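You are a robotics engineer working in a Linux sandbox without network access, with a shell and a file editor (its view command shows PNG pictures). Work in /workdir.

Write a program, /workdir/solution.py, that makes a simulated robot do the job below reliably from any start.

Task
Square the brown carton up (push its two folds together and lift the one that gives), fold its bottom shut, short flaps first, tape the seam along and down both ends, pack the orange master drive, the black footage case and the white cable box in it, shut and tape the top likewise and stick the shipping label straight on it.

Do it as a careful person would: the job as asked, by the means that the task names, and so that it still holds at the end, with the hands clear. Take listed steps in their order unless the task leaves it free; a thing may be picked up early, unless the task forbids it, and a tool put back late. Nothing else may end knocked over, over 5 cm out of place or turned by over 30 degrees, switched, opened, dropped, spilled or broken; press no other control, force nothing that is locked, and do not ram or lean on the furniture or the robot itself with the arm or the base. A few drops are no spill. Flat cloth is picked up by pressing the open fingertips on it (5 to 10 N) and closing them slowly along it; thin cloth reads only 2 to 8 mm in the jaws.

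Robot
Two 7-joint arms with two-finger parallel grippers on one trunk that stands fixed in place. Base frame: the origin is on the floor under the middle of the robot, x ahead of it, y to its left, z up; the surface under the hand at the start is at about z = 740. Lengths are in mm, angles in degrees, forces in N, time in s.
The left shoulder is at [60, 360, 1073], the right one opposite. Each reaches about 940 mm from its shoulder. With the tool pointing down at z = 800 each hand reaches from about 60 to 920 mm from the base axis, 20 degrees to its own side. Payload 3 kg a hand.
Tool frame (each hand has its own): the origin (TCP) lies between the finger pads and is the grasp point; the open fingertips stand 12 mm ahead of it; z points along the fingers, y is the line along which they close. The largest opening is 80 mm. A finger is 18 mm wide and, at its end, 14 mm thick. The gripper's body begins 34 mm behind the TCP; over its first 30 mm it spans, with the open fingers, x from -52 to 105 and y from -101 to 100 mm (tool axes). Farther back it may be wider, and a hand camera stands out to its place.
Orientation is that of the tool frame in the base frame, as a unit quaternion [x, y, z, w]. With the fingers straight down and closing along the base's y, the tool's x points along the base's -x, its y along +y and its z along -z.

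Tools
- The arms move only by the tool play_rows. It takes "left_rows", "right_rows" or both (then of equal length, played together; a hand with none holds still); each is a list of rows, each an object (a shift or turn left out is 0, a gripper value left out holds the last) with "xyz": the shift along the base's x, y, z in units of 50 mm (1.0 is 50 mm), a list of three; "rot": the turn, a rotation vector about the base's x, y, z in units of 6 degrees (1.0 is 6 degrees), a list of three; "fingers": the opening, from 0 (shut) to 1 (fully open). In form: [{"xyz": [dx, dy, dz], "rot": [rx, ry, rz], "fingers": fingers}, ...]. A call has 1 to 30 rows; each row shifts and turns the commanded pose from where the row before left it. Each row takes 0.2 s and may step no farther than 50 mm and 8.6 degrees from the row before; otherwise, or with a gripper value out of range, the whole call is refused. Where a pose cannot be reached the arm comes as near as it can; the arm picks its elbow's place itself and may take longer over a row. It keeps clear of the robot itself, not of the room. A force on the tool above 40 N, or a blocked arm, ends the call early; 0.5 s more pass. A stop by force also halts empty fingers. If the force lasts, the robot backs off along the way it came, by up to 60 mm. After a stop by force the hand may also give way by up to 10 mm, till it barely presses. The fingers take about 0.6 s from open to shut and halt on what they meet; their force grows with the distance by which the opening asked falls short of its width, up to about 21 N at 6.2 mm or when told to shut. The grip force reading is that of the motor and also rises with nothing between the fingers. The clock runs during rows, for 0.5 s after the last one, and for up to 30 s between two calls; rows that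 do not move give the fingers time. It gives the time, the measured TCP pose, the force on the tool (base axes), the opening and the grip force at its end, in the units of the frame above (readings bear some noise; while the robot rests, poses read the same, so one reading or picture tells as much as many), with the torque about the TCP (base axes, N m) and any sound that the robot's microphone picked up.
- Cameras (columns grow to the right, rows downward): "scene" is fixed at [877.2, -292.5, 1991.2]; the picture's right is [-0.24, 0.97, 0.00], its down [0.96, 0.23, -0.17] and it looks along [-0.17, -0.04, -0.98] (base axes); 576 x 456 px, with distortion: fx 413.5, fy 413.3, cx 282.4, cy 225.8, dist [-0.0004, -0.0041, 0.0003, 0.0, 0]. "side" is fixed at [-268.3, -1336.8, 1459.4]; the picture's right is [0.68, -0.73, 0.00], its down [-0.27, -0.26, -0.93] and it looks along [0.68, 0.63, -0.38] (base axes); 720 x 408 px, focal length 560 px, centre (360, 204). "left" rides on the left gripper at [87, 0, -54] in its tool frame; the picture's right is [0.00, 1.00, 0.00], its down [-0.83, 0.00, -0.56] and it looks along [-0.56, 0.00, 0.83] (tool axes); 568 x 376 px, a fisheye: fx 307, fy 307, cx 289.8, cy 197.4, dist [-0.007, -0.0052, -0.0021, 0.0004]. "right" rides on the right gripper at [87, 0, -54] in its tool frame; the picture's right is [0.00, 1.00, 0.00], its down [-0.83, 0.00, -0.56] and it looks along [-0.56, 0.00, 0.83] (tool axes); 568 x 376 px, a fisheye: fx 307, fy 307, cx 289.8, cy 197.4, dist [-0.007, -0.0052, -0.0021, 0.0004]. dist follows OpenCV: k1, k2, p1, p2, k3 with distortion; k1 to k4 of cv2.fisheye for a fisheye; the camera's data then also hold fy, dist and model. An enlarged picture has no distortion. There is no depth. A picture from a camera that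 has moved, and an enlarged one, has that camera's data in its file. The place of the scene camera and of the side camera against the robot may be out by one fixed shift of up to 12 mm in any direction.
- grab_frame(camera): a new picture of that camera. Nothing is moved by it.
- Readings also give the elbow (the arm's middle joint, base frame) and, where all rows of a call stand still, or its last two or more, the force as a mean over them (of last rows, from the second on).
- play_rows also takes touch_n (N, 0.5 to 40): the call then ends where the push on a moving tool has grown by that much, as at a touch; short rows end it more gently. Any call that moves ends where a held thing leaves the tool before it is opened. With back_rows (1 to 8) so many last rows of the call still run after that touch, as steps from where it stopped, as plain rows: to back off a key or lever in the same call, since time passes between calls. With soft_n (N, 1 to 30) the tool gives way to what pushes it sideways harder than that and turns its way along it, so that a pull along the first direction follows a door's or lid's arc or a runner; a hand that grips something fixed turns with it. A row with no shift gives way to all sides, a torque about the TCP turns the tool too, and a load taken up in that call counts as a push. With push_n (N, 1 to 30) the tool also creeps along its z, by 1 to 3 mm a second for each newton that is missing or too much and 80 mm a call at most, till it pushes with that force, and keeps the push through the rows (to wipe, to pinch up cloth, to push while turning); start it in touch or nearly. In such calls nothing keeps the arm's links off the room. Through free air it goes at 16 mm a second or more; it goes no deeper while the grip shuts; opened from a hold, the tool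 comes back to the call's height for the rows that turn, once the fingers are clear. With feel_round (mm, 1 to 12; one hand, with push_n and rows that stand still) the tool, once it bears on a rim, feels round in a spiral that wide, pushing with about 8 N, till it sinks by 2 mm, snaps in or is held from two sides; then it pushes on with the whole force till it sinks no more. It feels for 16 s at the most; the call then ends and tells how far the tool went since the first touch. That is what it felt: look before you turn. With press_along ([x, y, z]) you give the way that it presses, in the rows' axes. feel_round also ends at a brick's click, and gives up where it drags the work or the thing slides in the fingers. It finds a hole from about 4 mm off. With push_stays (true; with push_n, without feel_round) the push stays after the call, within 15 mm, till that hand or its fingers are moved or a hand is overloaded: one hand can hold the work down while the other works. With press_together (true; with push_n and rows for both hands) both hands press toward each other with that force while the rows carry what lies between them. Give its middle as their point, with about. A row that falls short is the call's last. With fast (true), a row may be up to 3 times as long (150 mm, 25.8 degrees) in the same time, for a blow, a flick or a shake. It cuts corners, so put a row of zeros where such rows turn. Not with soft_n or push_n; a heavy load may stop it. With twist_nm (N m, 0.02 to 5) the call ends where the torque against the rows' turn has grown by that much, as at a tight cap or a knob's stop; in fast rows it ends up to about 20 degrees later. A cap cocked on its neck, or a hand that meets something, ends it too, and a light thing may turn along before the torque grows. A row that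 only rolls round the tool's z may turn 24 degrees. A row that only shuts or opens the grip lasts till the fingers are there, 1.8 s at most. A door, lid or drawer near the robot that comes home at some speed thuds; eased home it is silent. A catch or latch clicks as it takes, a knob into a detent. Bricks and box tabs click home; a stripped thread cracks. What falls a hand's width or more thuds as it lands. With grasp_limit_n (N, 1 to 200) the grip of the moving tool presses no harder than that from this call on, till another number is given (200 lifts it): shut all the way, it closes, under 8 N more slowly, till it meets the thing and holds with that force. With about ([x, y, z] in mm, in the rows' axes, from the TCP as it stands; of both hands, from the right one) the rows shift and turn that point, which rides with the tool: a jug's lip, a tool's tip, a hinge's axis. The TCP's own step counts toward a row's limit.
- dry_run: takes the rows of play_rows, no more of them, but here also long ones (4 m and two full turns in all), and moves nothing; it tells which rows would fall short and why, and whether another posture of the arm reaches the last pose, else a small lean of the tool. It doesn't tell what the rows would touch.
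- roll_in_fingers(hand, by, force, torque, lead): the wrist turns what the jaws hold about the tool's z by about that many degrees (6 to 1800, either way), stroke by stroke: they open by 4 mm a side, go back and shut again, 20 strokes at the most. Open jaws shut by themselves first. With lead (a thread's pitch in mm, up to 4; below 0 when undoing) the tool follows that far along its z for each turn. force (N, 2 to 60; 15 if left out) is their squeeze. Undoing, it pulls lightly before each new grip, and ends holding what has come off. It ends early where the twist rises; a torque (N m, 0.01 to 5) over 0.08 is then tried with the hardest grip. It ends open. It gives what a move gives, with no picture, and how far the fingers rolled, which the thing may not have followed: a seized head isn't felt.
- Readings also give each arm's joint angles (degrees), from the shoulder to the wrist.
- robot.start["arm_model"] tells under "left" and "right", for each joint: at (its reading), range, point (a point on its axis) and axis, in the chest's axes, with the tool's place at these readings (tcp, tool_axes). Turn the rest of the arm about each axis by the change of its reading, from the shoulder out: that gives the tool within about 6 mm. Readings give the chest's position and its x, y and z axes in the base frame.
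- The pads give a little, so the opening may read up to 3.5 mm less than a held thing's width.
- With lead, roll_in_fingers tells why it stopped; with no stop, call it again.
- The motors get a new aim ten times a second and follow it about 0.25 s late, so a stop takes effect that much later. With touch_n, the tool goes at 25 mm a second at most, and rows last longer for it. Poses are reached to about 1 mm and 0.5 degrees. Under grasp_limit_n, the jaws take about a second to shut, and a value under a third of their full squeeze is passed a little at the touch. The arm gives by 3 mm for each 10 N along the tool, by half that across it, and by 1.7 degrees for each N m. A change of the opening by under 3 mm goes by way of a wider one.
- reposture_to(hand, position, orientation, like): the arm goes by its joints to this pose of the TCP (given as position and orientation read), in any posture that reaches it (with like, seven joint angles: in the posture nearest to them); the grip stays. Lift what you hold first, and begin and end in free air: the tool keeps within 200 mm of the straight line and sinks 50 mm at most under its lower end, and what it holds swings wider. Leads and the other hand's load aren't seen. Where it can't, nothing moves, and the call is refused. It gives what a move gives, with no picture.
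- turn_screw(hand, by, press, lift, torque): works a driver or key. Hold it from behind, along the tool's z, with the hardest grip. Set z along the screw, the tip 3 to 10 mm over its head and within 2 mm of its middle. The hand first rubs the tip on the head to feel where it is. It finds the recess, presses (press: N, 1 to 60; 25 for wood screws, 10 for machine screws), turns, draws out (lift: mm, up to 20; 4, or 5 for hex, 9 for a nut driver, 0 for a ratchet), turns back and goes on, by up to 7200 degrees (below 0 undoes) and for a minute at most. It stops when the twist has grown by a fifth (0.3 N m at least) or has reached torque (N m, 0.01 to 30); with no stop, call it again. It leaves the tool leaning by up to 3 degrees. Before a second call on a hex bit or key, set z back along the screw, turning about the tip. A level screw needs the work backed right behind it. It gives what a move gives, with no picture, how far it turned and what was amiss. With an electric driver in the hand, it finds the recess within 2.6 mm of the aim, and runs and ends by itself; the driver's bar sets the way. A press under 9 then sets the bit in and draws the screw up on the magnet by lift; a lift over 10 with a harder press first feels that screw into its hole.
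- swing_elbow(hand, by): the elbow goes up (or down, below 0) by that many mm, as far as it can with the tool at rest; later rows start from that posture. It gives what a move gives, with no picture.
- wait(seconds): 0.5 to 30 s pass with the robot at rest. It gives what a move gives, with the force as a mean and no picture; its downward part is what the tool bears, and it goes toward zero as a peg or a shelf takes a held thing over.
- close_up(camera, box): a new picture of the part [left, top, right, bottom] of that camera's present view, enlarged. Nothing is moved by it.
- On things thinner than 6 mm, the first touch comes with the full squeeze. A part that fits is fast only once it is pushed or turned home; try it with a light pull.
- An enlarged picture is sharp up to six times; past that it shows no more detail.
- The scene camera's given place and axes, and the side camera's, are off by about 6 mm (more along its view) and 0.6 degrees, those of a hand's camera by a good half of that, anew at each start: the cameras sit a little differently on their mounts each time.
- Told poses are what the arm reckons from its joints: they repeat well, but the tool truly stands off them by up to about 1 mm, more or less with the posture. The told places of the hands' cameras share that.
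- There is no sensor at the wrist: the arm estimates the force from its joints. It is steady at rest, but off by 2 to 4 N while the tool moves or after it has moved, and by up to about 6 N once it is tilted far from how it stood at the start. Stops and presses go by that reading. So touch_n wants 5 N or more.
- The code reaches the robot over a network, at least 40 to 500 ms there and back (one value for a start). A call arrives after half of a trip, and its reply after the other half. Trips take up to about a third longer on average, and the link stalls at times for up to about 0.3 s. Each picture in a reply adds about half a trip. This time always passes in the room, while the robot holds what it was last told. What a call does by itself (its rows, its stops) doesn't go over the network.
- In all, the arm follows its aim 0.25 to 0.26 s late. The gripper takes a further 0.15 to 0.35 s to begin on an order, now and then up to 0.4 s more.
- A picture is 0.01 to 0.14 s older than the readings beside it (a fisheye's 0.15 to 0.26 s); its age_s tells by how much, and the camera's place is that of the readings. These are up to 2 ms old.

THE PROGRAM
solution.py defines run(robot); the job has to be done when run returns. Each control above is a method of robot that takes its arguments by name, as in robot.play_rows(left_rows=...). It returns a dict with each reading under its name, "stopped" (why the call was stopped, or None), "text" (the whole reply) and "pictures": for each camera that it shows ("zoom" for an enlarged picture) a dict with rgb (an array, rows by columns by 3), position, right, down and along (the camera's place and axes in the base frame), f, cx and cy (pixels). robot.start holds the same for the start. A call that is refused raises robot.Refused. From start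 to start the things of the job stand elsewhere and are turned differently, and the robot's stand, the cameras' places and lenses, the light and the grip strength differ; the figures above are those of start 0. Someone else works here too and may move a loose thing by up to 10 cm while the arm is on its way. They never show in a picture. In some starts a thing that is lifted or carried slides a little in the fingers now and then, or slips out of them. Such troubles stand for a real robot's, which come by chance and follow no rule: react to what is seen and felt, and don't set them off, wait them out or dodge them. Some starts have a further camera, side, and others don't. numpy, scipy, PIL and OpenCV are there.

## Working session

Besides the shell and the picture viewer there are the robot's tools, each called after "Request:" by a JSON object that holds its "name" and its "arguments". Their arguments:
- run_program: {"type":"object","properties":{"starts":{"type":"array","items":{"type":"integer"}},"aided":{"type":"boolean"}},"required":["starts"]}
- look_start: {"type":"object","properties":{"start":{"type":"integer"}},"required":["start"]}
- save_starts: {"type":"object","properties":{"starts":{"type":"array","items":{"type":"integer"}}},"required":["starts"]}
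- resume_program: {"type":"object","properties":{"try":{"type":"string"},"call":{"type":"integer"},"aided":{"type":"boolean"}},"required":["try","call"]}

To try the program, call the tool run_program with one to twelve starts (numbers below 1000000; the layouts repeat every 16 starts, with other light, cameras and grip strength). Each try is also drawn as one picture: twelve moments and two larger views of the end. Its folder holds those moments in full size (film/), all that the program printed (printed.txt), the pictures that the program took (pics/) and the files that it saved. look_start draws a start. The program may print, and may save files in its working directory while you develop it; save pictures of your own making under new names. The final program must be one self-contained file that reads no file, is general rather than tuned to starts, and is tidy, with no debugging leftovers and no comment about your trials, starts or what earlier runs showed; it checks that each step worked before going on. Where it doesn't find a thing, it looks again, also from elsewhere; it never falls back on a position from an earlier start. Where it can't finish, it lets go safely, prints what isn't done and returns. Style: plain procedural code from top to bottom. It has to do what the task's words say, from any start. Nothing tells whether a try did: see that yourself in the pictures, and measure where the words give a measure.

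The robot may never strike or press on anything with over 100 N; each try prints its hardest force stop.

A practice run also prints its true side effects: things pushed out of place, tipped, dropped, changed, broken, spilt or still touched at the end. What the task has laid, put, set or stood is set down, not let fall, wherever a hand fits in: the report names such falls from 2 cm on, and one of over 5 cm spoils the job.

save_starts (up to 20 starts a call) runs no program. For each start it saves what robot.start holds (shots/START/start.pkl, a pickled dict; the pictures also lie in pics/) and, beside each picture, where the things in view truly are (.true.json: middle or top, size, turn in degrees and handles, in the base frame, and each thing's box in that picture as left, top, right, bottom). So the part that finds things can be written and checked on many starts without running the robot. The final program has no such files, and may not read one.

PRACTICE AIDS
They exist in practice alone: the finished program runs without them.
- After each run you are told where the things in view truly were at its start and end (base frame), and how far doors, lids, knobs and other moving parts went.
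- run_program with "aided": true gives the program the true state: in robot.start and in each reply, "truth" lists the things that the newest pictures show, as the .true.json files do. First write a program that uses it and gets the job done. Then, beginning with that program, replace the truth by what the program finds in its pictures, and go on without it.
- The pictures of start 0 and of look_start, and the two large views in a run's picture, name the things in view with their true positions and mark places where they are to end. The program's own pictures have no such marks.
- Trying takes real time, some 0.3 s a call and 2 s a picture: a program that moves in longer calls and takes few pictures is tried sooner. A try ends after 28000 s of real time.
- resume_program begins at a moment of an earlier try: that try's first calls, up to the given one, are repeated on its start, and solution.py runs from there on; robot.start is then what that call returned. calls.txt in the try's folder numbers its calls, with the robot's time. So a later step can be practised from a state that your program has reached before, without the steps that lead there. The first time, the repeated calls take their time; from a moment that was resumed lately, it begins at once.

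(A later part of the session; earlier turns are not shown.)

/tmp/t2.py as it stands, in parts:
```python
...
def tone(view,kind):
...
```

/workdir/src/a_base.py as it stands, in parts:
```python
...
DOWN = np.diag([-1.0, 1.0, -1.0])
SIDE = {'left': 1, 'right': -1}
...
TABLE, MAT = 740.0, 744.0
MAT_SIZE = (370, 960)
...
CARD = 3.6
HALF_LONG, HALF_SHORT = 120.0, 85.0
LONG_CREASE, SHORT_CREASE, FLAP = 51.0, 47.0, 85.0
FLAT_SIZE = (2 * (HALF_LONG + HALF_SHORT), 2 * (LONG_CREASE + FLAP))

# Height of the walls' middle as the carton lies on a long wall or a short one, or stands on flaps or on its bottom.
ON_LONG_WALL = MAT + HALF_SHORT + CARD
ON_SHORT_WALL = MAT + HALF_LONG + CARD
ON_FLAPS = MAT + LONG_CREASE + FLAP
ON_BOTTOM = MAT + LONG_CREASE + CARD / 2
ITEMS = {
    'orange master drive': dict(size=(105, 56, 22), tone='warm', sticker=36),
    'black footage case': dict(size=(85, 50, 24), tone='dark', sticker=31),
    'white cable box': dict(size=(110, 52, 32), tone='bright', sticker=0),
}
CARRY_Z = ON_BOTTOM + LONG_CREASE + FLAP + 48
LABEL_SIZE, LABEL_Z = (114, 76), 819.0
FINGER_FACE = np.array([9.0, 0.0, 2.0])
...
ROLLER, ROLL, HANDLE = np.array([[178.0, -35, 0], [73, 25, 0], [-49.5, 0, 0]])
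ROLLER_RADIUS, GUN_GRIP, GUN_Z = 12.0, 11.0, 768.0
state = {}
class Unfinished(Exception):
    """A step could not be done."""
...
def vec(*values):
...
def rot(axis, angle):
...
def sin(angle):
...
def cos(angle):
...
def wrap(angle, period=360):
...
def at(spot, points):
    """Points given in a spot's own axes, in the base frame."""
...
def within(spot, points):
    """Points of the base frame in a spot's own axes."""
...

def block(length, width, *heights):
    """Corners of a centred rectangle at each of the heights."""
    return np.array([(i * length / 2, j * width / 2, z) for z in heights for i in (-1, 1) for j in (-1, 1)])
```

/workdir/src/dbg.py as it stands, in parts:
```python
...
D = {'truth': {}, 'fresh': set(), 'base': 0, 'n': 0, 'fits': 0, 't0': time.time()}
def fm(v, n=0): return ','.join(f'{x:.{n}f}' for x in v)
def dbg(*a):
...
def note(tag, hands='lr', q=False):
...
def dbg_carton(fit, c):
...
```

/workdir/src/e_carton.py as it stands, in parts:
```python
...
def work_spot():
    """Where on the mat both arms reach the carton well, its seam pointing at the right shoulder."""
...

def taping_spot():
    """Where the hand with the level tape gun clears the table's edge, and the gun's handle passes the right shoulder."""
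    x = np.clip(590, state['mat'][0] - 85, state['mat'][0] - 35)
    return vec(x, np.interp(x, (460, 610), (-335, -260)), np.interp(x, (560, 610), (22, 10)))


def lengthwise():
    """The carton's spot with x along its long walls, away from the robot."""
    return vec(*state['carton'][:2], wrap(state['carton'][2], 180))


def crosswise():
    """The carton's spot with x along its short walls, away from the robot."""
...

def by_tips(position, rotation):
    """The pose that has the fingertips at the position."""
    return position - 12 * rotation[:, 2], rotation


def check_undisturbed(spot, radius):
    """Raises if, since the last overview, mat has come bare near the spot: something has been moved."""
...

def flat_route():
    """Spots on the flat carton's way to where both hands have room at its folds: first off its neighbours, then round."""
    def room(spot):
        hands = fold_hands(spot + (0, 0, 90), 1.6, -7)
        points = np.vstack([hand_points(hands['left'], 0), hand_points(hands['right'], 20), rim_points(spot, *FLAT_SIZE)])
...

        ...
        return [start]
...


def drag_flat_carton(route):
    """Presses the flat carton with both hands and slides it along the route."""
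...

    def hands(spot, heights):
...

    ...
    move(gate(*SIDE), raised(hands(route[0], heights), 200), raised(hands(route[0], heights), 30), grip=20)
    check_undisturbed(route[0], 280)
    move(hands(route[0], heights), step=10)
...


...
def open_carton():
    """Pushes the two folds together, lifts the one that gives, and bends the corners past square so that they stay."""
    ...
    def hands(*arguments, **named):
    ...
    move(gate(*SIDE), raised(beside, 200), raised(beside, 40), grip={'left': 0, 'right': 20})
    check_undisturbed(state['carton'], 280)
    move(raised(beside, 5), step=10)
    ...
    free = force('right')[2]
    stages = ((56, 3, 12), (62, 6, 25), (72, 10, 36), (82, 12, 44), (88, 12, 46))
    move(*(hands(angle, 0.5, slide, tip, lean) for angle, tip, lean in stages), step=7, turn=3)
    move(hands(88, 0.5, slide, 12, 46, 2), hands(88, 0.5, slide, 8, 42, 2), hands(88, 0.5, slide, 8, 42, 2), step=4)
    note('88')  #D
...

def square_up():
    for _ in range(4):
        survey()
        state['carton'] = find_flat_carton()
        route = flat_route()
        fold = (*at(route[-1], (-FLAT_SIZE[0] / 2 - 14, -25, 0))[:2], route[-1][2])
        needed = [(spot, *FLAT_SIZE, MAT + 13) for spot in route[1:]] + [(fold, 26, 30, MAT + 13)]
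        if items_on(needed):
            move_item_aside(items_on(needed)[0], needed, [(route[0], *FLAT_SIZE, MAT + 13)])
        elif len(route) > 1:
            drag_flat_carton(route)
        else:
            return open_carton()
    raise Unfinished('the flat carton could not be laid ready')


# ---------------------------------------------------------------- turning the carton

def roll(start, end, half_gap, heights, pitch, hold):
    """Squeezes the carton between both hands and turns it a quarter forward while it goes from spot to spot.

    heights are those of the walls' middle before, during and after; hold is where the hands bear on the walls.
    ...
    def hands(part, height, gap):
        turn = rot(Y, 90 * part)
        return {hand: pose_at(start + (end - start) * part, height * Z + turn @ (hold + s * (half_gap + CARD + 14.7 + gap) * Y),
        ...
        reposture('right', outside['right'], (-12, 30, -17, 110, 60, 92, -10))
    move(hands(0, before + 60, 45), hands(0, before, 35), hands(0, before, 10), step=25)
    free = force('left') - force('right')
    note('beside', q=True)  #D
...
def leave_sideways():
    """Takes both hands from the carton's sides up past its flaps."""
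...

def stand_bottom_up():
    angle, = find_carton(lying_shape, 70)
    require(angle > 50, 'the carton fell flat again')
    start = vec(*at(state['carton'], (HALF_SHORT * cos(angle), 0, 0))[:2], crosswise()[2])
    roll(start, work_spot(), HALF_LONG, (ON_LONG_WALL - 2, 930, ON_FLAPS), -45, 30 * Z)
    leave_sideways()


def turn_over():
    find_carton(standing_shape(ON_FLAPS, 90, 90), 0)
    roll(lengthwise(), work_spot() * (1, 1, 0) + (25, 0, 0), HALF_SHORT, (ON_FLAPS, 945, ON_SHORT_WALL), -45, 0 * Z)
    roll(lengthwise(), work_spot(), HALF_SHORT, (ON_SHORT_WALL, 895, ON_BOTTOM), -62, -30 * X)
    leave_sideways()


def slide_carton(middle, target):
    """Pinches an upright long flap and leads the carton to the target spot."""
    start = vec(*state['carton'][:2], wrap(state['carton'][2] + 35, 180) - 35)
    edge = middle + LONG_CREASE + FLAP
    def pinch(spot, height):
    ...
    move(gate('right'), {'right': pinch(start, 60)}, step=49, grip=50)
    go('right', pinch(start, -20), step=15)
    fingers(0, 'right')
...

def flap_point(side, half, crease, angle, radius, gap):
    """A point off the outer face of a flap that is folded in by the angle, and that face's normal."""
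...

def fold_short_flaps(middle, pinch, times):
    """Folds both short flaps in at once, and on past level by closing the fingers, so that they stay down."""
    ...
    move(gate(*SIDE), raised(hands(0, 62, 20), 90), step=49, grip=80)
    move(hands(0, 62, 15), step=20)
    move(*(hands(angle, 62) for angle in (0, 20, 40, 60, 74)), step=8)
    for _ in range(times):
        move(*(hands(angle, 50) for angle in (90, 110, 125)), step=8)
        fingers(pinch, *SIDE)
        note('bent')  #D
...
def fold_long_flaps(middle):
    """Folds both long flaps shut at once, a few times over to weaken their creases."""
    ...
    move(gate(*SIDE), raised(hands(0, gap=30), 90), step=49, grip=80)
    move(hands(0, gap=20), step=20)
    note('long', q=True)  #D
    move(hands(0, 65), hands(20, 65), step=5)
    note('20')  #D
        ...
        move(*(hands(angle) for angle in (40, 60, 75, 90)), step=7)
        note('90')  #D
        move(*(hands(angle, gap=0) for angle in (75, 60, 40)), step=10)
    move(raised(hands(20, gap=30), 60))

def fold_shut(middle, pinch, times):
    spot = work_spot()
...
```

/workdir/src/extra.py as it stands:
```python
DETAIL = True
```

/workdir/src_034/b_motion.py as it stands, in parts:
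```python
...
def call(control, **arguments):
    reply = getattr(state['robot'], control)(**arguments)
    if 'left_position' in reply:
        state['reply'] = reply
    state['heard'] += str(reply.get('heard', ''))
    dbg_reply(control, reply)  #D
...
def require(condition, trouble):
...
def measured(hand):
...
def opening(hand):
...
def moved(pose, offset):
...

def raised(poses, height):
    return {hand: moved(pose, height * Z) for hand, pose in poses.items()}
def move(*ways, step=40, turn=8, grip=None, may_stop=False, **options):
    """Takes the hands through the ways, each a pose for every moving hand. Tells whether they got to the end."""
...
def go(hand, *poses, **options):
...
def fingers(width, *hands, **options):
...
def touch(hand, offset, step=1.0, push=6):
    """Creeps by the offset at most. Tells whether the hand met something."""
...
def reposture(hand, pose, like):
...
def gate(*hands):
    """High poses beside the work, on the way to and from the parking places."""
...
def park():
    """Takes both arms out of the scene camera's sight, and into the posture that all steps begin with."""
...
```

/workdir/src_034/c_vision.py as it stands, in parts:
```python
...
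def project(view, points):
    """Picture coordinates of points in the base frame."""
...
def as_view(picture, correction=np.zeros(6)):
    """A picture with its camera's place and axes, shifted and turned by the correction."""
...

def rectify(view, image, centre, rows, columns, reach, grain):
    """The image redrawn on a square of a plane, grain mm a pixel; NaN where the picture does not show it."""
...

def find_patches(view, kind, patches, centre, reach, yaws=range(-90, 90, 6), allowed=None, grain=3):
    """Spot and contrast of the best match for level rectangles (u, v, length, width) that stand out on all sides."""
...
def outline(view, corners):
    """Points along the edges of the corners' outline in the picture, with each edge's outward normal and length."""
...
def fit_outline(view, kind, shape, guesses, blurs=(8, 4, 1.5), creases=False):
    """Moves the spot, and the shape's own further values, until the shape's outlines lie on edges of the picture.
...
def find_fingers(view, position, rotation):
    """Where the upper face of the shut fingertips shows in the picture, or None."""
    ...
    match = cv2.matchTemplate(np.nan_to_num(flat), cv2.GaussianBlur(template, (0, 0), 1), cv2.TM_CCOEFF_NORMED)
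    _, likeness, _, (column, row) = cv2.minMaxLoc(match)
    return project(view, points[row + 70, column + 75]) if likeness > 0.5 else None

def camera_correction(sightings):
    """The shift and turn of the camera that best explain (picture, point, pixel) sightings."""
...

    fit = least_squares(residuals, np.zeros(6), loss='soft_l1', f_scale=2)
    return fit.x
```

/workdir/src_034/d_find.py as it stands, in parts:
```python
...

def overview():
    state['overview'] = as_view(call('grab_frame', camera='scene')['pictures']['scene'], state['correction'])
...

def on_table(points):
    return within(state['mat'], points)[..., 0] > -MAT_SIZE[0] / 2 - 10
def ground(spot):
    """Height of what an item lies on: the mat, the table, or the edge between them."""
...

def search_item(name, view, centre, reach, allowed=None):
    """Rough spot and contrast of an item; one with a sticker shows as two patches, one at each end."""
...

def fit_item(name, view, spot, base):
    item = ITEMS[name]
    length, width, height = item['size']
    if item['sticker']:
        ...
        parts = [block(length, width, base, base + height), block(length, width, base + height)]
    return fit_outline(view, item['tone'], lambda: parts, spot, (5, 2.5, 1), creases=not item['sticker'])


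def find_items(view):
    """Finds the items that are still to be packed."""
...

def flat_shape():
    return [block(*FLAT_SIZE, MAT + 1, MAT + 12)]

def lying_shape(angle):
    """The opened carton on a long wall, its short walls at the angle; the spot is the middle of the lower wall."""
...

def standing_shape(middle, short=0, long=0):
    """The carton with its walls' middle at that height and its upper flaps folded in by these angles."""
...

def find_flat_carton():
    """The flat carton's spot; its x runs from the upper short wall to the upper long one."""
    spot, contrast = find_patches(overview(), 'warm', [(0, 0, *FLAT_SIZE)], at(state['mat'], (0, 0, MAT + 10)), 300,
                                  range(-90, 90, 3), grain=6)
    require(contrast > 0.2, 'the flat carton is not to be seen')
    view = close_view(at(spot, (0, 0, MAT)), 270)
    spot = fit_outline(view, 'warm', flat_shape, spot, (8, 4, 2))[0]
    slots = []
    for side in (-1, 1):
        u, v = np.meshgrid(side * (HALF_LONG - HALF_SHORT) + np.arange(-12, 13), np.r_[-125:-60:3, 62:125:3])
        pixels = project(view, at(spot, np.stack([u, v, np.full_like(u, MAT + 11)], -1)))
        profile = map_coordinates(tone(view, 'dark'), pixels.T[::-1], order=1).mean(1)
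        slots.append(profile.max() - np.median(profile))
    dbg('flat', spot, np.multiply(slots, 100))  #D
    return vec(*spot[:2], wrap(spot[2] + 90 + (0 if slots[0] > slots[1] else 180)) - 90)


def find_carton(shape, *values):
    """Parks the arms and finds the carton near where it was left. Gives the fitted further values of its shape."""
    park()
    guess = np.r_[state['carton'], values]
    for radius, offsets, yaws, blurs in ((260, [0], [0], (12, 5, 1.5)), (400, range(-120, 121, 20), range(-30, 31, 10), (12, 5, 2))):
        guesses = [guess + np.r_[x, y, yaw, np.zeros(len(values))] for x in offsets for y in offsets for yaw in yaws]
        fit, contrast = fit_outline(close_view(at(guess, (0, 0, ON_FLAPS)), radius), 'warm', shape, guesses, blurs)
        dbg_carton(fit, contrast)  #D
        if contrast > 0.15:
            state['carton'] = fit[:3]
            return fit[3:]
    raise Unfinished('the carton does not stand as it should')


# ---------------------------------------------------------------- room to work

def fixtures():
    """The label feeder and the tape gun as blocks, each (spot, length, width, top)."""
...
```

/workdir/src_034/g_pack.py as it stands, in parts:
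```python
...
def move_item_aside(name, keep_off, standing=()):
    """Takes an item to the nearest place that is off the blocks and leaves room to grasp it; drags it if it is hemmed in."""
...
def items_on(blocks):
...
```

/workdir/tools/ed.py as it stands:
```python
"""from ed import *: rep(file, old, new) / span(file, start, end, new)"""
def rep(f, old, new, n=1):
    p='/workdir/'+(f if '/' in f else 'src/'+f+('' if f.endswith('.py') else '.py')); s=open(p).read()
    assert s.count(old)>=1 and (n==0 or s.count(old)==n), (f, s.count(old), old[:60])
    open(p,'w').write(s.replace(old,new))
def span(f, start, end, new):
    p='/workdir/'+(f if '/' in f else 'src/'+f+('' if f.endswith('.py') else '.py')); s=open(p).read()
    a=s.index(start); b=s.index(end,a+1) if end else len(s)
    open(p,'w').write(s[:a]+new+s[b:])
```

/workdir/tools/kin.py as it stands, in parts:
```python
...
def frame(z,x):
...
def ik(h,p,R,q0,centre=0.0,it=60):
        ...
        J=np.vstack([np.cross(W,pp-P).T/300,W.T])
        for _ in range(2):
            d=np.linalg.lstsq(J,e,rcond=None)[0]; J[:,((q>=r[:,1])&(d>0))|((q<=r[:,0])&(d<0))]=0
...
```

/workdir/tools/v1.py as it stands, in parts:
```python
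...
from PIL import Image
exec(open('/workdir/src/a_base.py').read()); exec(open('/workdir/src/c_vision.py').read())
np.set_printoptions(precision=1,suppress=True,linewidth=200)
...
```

```bash
cd /workdir && cp -r src src_039 && rm src/extra.py && PYTHONPATH=tools:$PYTHONPATH python3 - <<'E'
from ed import *
# ---------------- base / motion
rep('a_base','LABEL_SIZE, LABEL_Z = (114, 76), 819.0','LABEL_SIZE, LABEL_TAB, LABEL_Z = (114, 76), 38, 819.0')
rep('a_base','''def block(length''','''def near(spot, other, distance, angle):
    return np.linalg.norm(spot[:2] - other[:2]) < distance and abs(wrap(spot[2] - other[2], 180)) < angle


def block(length''')
rep('b_motion','''    if 'left_position' in reply:
        state['reply'] = reply
''','''    if control not in ('grab_frame', 'close_up'):
        state.update(reply=reply, views={})
''')
rep('b_motion','''def raised(poses''','''def by_tips(position, rotation):
    """The pose that has the fingertips at the position."""
    return position - 12 * rotation[:, 2], rotation


def raised(poses''')
span('e_carton','def by_tips','def flat_route','')
open('/workdir/src/b_motion.py','a').write('''

def grasp(hand, name, width, release):
    """Shuts the fingers on a thing of that width, and notes where it lies and how wide to open them again."""
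    fingers(0, hand)
    note('grasp', hand[0])  #D
    state['held'][hand] = state['aim'][hand], state['reply'][hand + '_joint angles'], release
    require(abs(opening(hand) - width + 1) < 5, f'the {name} is not in the hand')


def put_back(hand):
    """Sets what the hand holds down where it was taken from."""
    pose, posture, release = state['held'][hand]
    reposture(hand, moved(pose, 280 * Z), posture)
    go(hand, moved(pose, 60 * Z), step=30, may_stop=True)
    if go(hand, moved(pose, 14 * Z), step=10, may_stop=True):
        touch(hand, -14 * Z, step=1.5)
    fingers(release, hand, may_stop=True)
    del state['held'][hand]
    go(hand, moved(pose, pose[1] @ (14, 0, -5)), moved(pose, 200 * Z), step=25, may_stop=True)


def let_go():
    """Backs both hands off the work, puts back what they hold and parks them."""
    for hand in ('right', 'left'):
        if hand not in state['held']:
            fingers(min(opening(hand) + 30, 80), hand, may_stop=True)
        position, rotation = state['aim'][hand] = measured(hand)
        clear = position - 15 * rotation[:, 2] + 5 * Z
        go(hand, (clear, rotation), (clear + max(1060 - clear[2], 30) * Z, rotation), step=15, may_stop=True)
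    for hand in list(state['held']):
        put_back(hand)
    park()
''')
# ---------------- vision
rep('c_vision','''def rectify(view''','''def sample(view, kind, points):
    """The picture's tone at points of the base frame."""
    return map_coordinates(tone(view, kind), project(view, points).T[::-1], order=1, mode='nearest').T


def region(view, corners):
    """Which pixels lie inside the corners' outline."""
    hull = cv2.convexHull(np.round(project(view, corners)).astype(np.int32))
    return cv2.fillConvexPoly(np.zeros(view['rgb'].shape[:2], np.uint8), hull, 1) > 0


def rectify(view''')
rep('c_vision','''def find_patches(view''','''def print_on(view, spot, height, reach):
    """The fine detail of a level square round the spot, a millimetre a pixel."""
    image, axes = cv2.GaussianBlur(tone(view, 'bright'), (0, 0), 1), rot(Z, spot[2])
    flat = np.nan_to_num(rectify(view, image, at(spot, height * Z), axes[:, 0], axes[:, 1], reach, 1)[0], nan=image.mean())
    return cv2.GaussianBlur(flat, (0, 0), 1.2) - cv2.GaussianBlur(flat, (0, 0), 4)


def likeness(name, view, spot, height, slack):
    """How well the print seen on a thing earlier matches the picture, at most slack mm from the spot."""
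    pattern = state['prints'][name]
    match = cv2.matchTemplate(print_on(view, spot, height, len(pattern) // 2 + slack), pattern, cv2.TM_CCOEFF_NORMED)
    D['match'] = f"{match.max():.2f}@{fm(np.subtract(np.unravel_index(match.argmax(), match.shape), slack))}"  #D
    return match.max()


def find_patches(view''')
rep('c_vision',"_, likeness, _, (column, row)","_, best, _, (column, row)")
rep('c_vision',"if likeness > 0.5 else","if best > 0.5 else")
rep('c_vision','''    fit = least_squares(residuals, np.zeros(6), loss='soft_l1', f_scale=2)
    return fit.x''','''    return least_squares(residuals, np.zeros(6), loss='soft_l1', f_scale=2).x''')
# ---------------- finding
span('d_find','def overview','def on_table','''def camera_view(camera, picture):
    return dict(as_view(picture, state['correction'] * (camera == 'scene')), camera=camera, picture=picture)


def look(camera='scene'):
    """The camera's picture of things as they have been since the last move."""
    if camera not in state['views']:
        state['views'][camera] = camera_view(camera, call('grab_frame', camera=camera)['pictures'][camera])
    return state['views'][camera]


def look_closer(view, point, radius):
    """An enlarged picture, from the view's camera, of what lies within the radius of the point."""
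    size = vec(*view['rgb'].shape[1::-1])
    half = size / 2 * min(1, 2 * view['f'] * radius / np.linalg.norm(point - view['position']) / size.min())
    middle = np.clip(project(view, point), half, size - half)
    reply = call('close_up', camera=view['camera'], box=[int(v) for v in (*(middle - half), *(middle + half))])
    return camera_view(view['camera'], reply['pictures']['zoom'])


def looks(name, place):
    """Pictures in which to seek a thing until it is found: the scene camera's, then a hand's from both sides of the place."""
    park()
    yield look()
    hand = 'left' if place[1] > -100 else 'right'
    for side in (-90, 90):
        dbg('   LOOK AGAIN', name)  #D
        above = vec(min(place[0], 600), place[1] + side, 1130), rot(Y, 20) @ DOWN
        move(gate(hand), {hand: above}, step=49, grip=80, may_stop=True)
        yield look(hand)
    raise Unfinished(f'the {name} is not to be seen')


def remember(name, spot, parts):
    """Keeps the scene camera's picture of a thing that has been found."""
    park()
    state['seen'][name] = look(), at(spot, np.vstack(parts))


def check_unmoved(name):
    """Raises if mat has come bare where the thing was last seen."""
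    before, corners = state['seen'][name]
    old, new = tone(before, 'green'), tone(look(), 'green')
    mat = np.percentile(old[region(before, at(state['mat'], block(*MAT_SIZE, MAT)))], 75)
    bared = region(before, corners) & (old < mat - 0.4) & (new > mat - 0.12)
    dbg_bared(cv2.erode(bared.astype(np.uint8), np.ones((2, 2))).sum())  #D
    require(cv2.erode(bared.astype(np.uint8), np.ones((2, 2))).sum() < 25, f'the {name} was moved meanwhile')


def find_mat():
    place = vec(600, -200, MAT)
    for view in looks('packing mat', place):
        spot, contrast = find_patches(view, 'green', [(0, 0, *MAT_SIZE)], place, 400, range(-12, 13, 2), grain=8)
        if contrast > 0.06:
            state['mat'] = fit_outline(view, 'green', lambda: [block(*MAT_SIZE, MAT)], spot, (8, 4))[0]
            return


def calibrate():
    """Shows the scene camera the right hand's fingertips in several places, and corrects the camera's pose."""
    scene, rotation = look(), rot(X, 80) @ rot(Z, -90) @ DOWN
    move(gate('right'), {'right': (vec(450, -450, 1120), rot(X, 40) @ rot(Z, -90) @ DOWN)}, step=49, grip=0)
    sightings = []
    for x, y, z in ((500, -120, 1050), (680, -120, 900), (680, 120, 1050), (500, 120, 880), (590, 0, 860), (590, 0, 1080)):
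        go('right', (vec(x, state['mat'][1] + y, z), rotation), step=49, may_stop=True)
        position, held = measured('right')
        picture = look_closer(scene, position, 80)['picture']
        pixel = find_fingers(as_view(picture), position, held)
        if pixel is not None:
            sightings.append((picture, position + held @ FINGER_FACE, pixel))
    require(len(sightings) >= 4, 'the scene camera does not show the fingers')
    state['correction'] = camera_correction(sightings)


def find_label():
    place = at(state['mat'], (90, 310, LABEL_Z))
    for view in looks('label', place):
        spot, contrast = find_patches(view, 'bright', [(0, 0, *LABEL_SIZE)], place, 130, range(-40, 41, 5))
        if contrast > 0.35:
            view = look_closer(view, at(spot, LABEL_Z * Z), 100)
            state['label'] = fit_outline(view, 'bright', lambda: [block(*LABEL_SIZE, LABEL_Z)], spot, (4, 1.5))[0]
            state['prints']['label'] = print_on(view, state['label'], LABEL_Z, 31)
            return park()


def gun_shape():
    hub = [ROLL + (37 * cos(angle), 37 * sin(angle), GUN_Z + 24) for angle in range(0, 360, 20)]
    return [HANDLE + block(131, 24, GUN_Z - 13, GUN_Z + 9), np.array(hub)]


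def find_gun():
    place = at(state['mat'], (0, -280, GUN_Z))
    for view in looks('tape gun', place):
        handle, contrast = find_patches(view, 'red', [(0, 0, 131, 27)], place, 330, allowed=on_table)
        if contrast > 0.3:
            guesses = [(*at((*handle[:2], yaw), -HANDLE)[:2], yaw) for yaw in handle[2] + vec(-4, 0, 4, 176, 180, 184)]
            spot, contrast = fit_outline(look_closer(view, at(handle, GUN_Z * Z), 190), 'red', gun_shape, guesses, (6, 3, 1.5))
            if contrast > 0.17:
                state['gun'] = vec(*spot[:2], wrap(spot[2]))
                return remember('tape gun', spot, gun_shape())


''')
span('d_find','def search_item','def fit_item','''def search_item(name, view, place):
    """Rough spot and contrast of an item; one with a sticker shows as two patches, one at each end."""
    def allowed(points):
        return on_table(points) & (np.abs(within(state['label'], points)[..., :2] - (26, 0)).max(-1) > 70)

    item = ITEMS[name]
    (length, width, height), sticker = item['size'], item['sticker']
    ends = [(s * (length + sticker) / 4, 0, (length - sticker) / 2, width) for s in (-1, 1)]
    return find_patches(view, item['tone'], ends if sticker else [(0, 0, length, width)], place + (height - 4) * Z, 480,
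                        allowed=allowed)


''')
rep('d_find','''def fit_item(name, view, spot, base):
    item = ITEMS[name]
''','''def fit_item(name, view, spot):
    item, base = ITEMS[name], ground(spot)
''')
rep('d_find',"creases=not item['sticker'])","creases=not item['sticker'])[0]")
span('d_find','def find_items','def flat_shape','''def find_items():
    """Finds the items that are still to be packed."""
    place = at(state['mat'], (0, 330, MAT))
    for name in state['items']:
        for view in looks(name, place):
            spot, contrast = search_item(name, view, place)
            if contrast > 0.2:
                view = look_closer(view, at(spot, (MAT + 12) * Z), 100)
                spot = state['items'][name] = fit_item(name, view, spot)
                state['prints'][name] = print_on(view, spot, item_top(name, spot), 24)
                dbg_item(name, spot, contrast)  #D
                break
    park()


''')
rep('d_find','''def search_item''','''def item_top(name, spot):
    return ground(spot) + ITEMS[name]['size'][2]


def search_item''')
span('d_find','def lying_shape','def standing_shape','''def lying_shape(skew):
    """The opened carton on a long wall, its short walls that far off their usual lean; the spot is the lower wall's."""
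    floor = block(2 * HALF_LONG + CARD, FLAT_SIZE[1], MAT + 1)
    return [np.vstack([floor, floor + vec(cos(LYING_ANGLE + skew), 0, sin(LYING_ANGLE + skew)) * 2 * HALF_SHORT + 5 * Z])]


def flap_point(side, half, crease, angle, radius, gap):
    """A point off the outer face of a flap that is folded in by the angle, and that face's normal."""
    normal = vec(0, side * cos(angle), sin(angle))
    return vec(0, side * (half - radius * sin(angle)), crease + radius * cos(angle)) + normal * (CARD + gap), normal


''')
span('e_carton','def flap_point','def fold_short_flaps','')
rep('a_base',"FLAT_SIZE = (2 * (HALF_LONG + HALF_SHORT), 2 * (LONG_CREASE + FLAP))\n","FLAT_SIZE = (2 * (HALF_LONG + HALF_SHORT), 2 * (LONG_CREASE + FLAP))\nLYING_ANGLE, SPRUNG_ANGLE = 70, 55  # where the opened walls and the folded long flaps spring back to\n")
span('d_find','def find_flat_carton','# ---------------------------------------------------------------- room','''def find_flat_carton():
    """Finds the flat carton; its x runs from the upper short wall to the upper long one, as the slots between the flaps tell."""
    place = at(state['mat'], (MAT + 10) * Z)
    for view in looks('flat carton', place):
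        spot, contrast = find_patches(view, 'warm', [(0, 0, *FLAT_SIZE)], place, 300, range(-90, 90, 3), grain=6)
        if contrast > 0.2:
            view = look_closer(view, at(spot, MAT * Z), 270)
            spot = fit_outline(view, 'warm', flat_shape, spot, (8, 4, 2))[0]
            u, v = np.meshgrid(HALF_LONG - HALF_SHORT + np.arange(-12, 13), np.r_[-125:-60:3, 62:125:3])
            profiles = [sample(view, 'dark', at(spot, np.dstack([s * u, v, np.full_like(u, MAT + 11)]))).mean(0) for s in (-1, 1)]
            turned = np.argmax([profile.max() - np.median(profile) for profile in profiles])
            state['carton'] = vec(*spot[:2], wrap(spot[2] + 90 + 180 * turned) - 90)
            dbg('flat', state['carton'])  #D
            return remember('carton', spot, flat_shape())


def find_carton(*shapes):
    """Finds the carton near where it was left. Tells whether it is more like the first of the shapes than like the others."""
    place, offsets = at(state['carton'], ON_FLAPS * Z), range(-100, 101, 25)
    guesses = [(*state['carton'] + (x, y, yaw), 0) for x in offsets for y in offsets for yaw in (0, -12, 12, -24, 24)]
    for view in looks('carton', place):
        view = look_closer(view, place, 260)
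        rough = fit_outline(view, 'warm', shapes[0], guesses, (12,))[0]
        fits = [fit_outline(view, 'warm', shape, rough, (5, 1.5)) for shape in shapes]
        best = np.argmax([contrast for _, contrast in fits])
        fit, contrast = fits[best]
        dbg_carton(view, shapes[best], fit, [contrast for _, contrast in fits])  #D
        if contrast > 0.14:
            state.update(carton=fit[:3], skew=fit[3])
            remember('carton', fit, shapes[best](fit[3]))
            return best == 0


''')
# ---------------- carton
span('e_carton','def taping_spot','def lengthwise','''def taping_spot(middle):
    """Where the level tape gun passes the right shoulder, and the hand that holds it is above the table or off its edge."""
    x = np.clip(590, state['mat'][0] - 85, state['mat'][0] + (95 if middle == ON_FLAPS else -35))
    return vec(x, np.interp(x, (460, 610), (-335, -260)), np.interp(x, (560, 610), (22, 10)))


''')
rep('e_carton',"check_undisturbed(route[0], 280)","check_unmoved('carton')")
rep('e_carton',"check_undisturbed(state['carton'], 280)","check_unmoved('carton')")
rep('e_carton',"((56, 3, 12), (62, 6, 25), (72, 10, 36), (82, 12, 44), (88, 12, 46))","((56, 4, 12), (62, 8, 25), (72, 13, 36), (82, 17, 44), (88, 17, 45))")
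rep('e_carton',"move(hands(88, 0.5, slide, 12, 46, 2), hands(88, 0.5, slide, 8, 42, 2), hands(88, 0.5, slide, 8, 42, 2), step=4)","move(hands(88, 0.5, slide, 16, 43, 2), step=1.5)")
span('e_carton','def square_up','# ---------------------------------------------------------------- turning','''def square_up():
    for _ in range(6):
        find_label()
        find_gun()
        find_items()
        find_flat_carton()
        route = flat_route()
        fold = (*at(route[-1], (-FLAT_SIZE[0] / 2 - 14, -25, 0))[:2], route[-1][2])
        needed = [(spot, *FLAT_SIZE, MAT + 13) for spot in route[1:]] + [(fold, 26, 30, MAT + 13)]
        if items_on(needed):
            move_item_aside(items_on(needed)[0], needed, [(route[0], *FLAT_SIZE, MAT + 13)])
        elif len(route) > 1:
            drag_flat_carton(route)
        else:
            open_carton()
            find_carton(lying_shape)
            return require(state['skew'] > -20, 'the carton fell flat again')
    raise Unfinished('the flat carton could not be laid ready')


''')
rep('e_carton','''def roll(start, end, half_gap, heights, pitch, hold):
    """Squeezes the carton between both hands and turns it a quarter forward while it goes from spot to spot.''','''def roll(start, end, half_gap, heights, pitch, hold, angle=90):
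    """Squeezes the carton between both hands and turns it forward by the angle while it goes from spot to spot.''')
rep('e_carton',"turn = rot(Y, 90 * part)","turn = rot(Y, angle * part)")
rep('e_carton','''    move(hands(0, before + 60, 45), hands(0, before, 35), hands(0, before, 10), step=25)
''','''        check_unmoved('carton')
    move(hands(0, before + 60, 45), hands(0, before, 35), hands(0, before, 10), step=25)
''')
span('e_carton','def stand_bottom_up','def slide_carton','''def stand_bottom_up():
    find_carton(lying_shape)
    start = vec(*at(state['carton'], HALF_SHORT * cos(LYING_ANGLE + state['skew']) * X)[:2], crosswise()[2])
    roll(start, work_spot(), HALF_LONG, (ON_LONG_WALL - 2, 930, ON_FLAPS), -45, 30 * Z)
    leave_sideways()
    find_carton(standing_shape(ON_FLAPS))


def turn_over():
    bottom_up, top_up = standing_shape(ON_FLAPS, 90, 90), standing_shape(ON_BOTTOM)
    if find_carton(bottom_up, top_up):
        roll(lengthwise(), work_spot() * (1, 1, 0) + (25, 0, 0), HALF_SHORT, (ON_FLAPS, 945, ON_SHORT_WALL), -45, 0 * Z)
        roll(lengthwise(), work_spot(), HALF_SHORT, (ON_SHORT_WALL, 895, ON_BOTTOM), -62, -30 * X)
        leave_sideways()
    find_carton(top_up)


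''')
rep('e_carton','''    go('right', pinch(start, -20), step=15)''','''    check_unmoved('carton')
    go('right', pinch(start, -20), step=15)''')
rep('e_carton',"def fold_short_flaps(middle, pinch, times):","def fold_short_flaps(middle):")
rep('e_carton',"for _ in range(times):","for _ in range(2):")
rep('e_carton',"fingers(pinch, *SIDE)","fingers(12, *SIDE)")
rep('e_carton',"    move(hands(0, 62, 15), step=20)","    check_unmoved('carton')\n    move(hands(0, 62, 15), step=20)")
rep('e_carton',"    move(hands(0, gap=20), step=20)\n    note('long', q=True)  #D\n","    check_unmoved('carton')\n    move(hands(0, gap=20), step=20)\n")
rep('e_carton',"        note('90')  #D\n","        if _ == 2: note('90')  #D\n")
span('e_carton','def fold_shut',None,'''def fold_shut(middle):
    all_up, short_in, all_in = standing_shape(middle), standing_shape(middle, 90), standing_shape(middle, 90, SPRUNG_ANGLE)
    across = work_spot() - (0, 0, 90)
    find_carton(all_up, short_in)
    if not near(state['carton'], across, 50, 15):
        slide_carton(middle, across)
        find_carton(all_up, short_in)
    fold_short_flaps(middle)
    require(find_carton(short_in, all_up), 'the short flaps did not stay down')
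    slide_carton(middle, taping_spot(middle))
    find_carton(short_in)
    fold_long_flaps(middle)
    require(find_carton(all_in, short_in), 'the long flaps did not stay folded')
''')
E
sed -n '/def turn_over/,/^def slide/p' src/e_carton.py | head -3
```

```text
def turn_over():
    bottom_up, top_up = standing_shape(ON_FLAPS, 90, 90), standing_shape(ON_BOTTOM)
    if find_carton(bottom_up, top_up):
```

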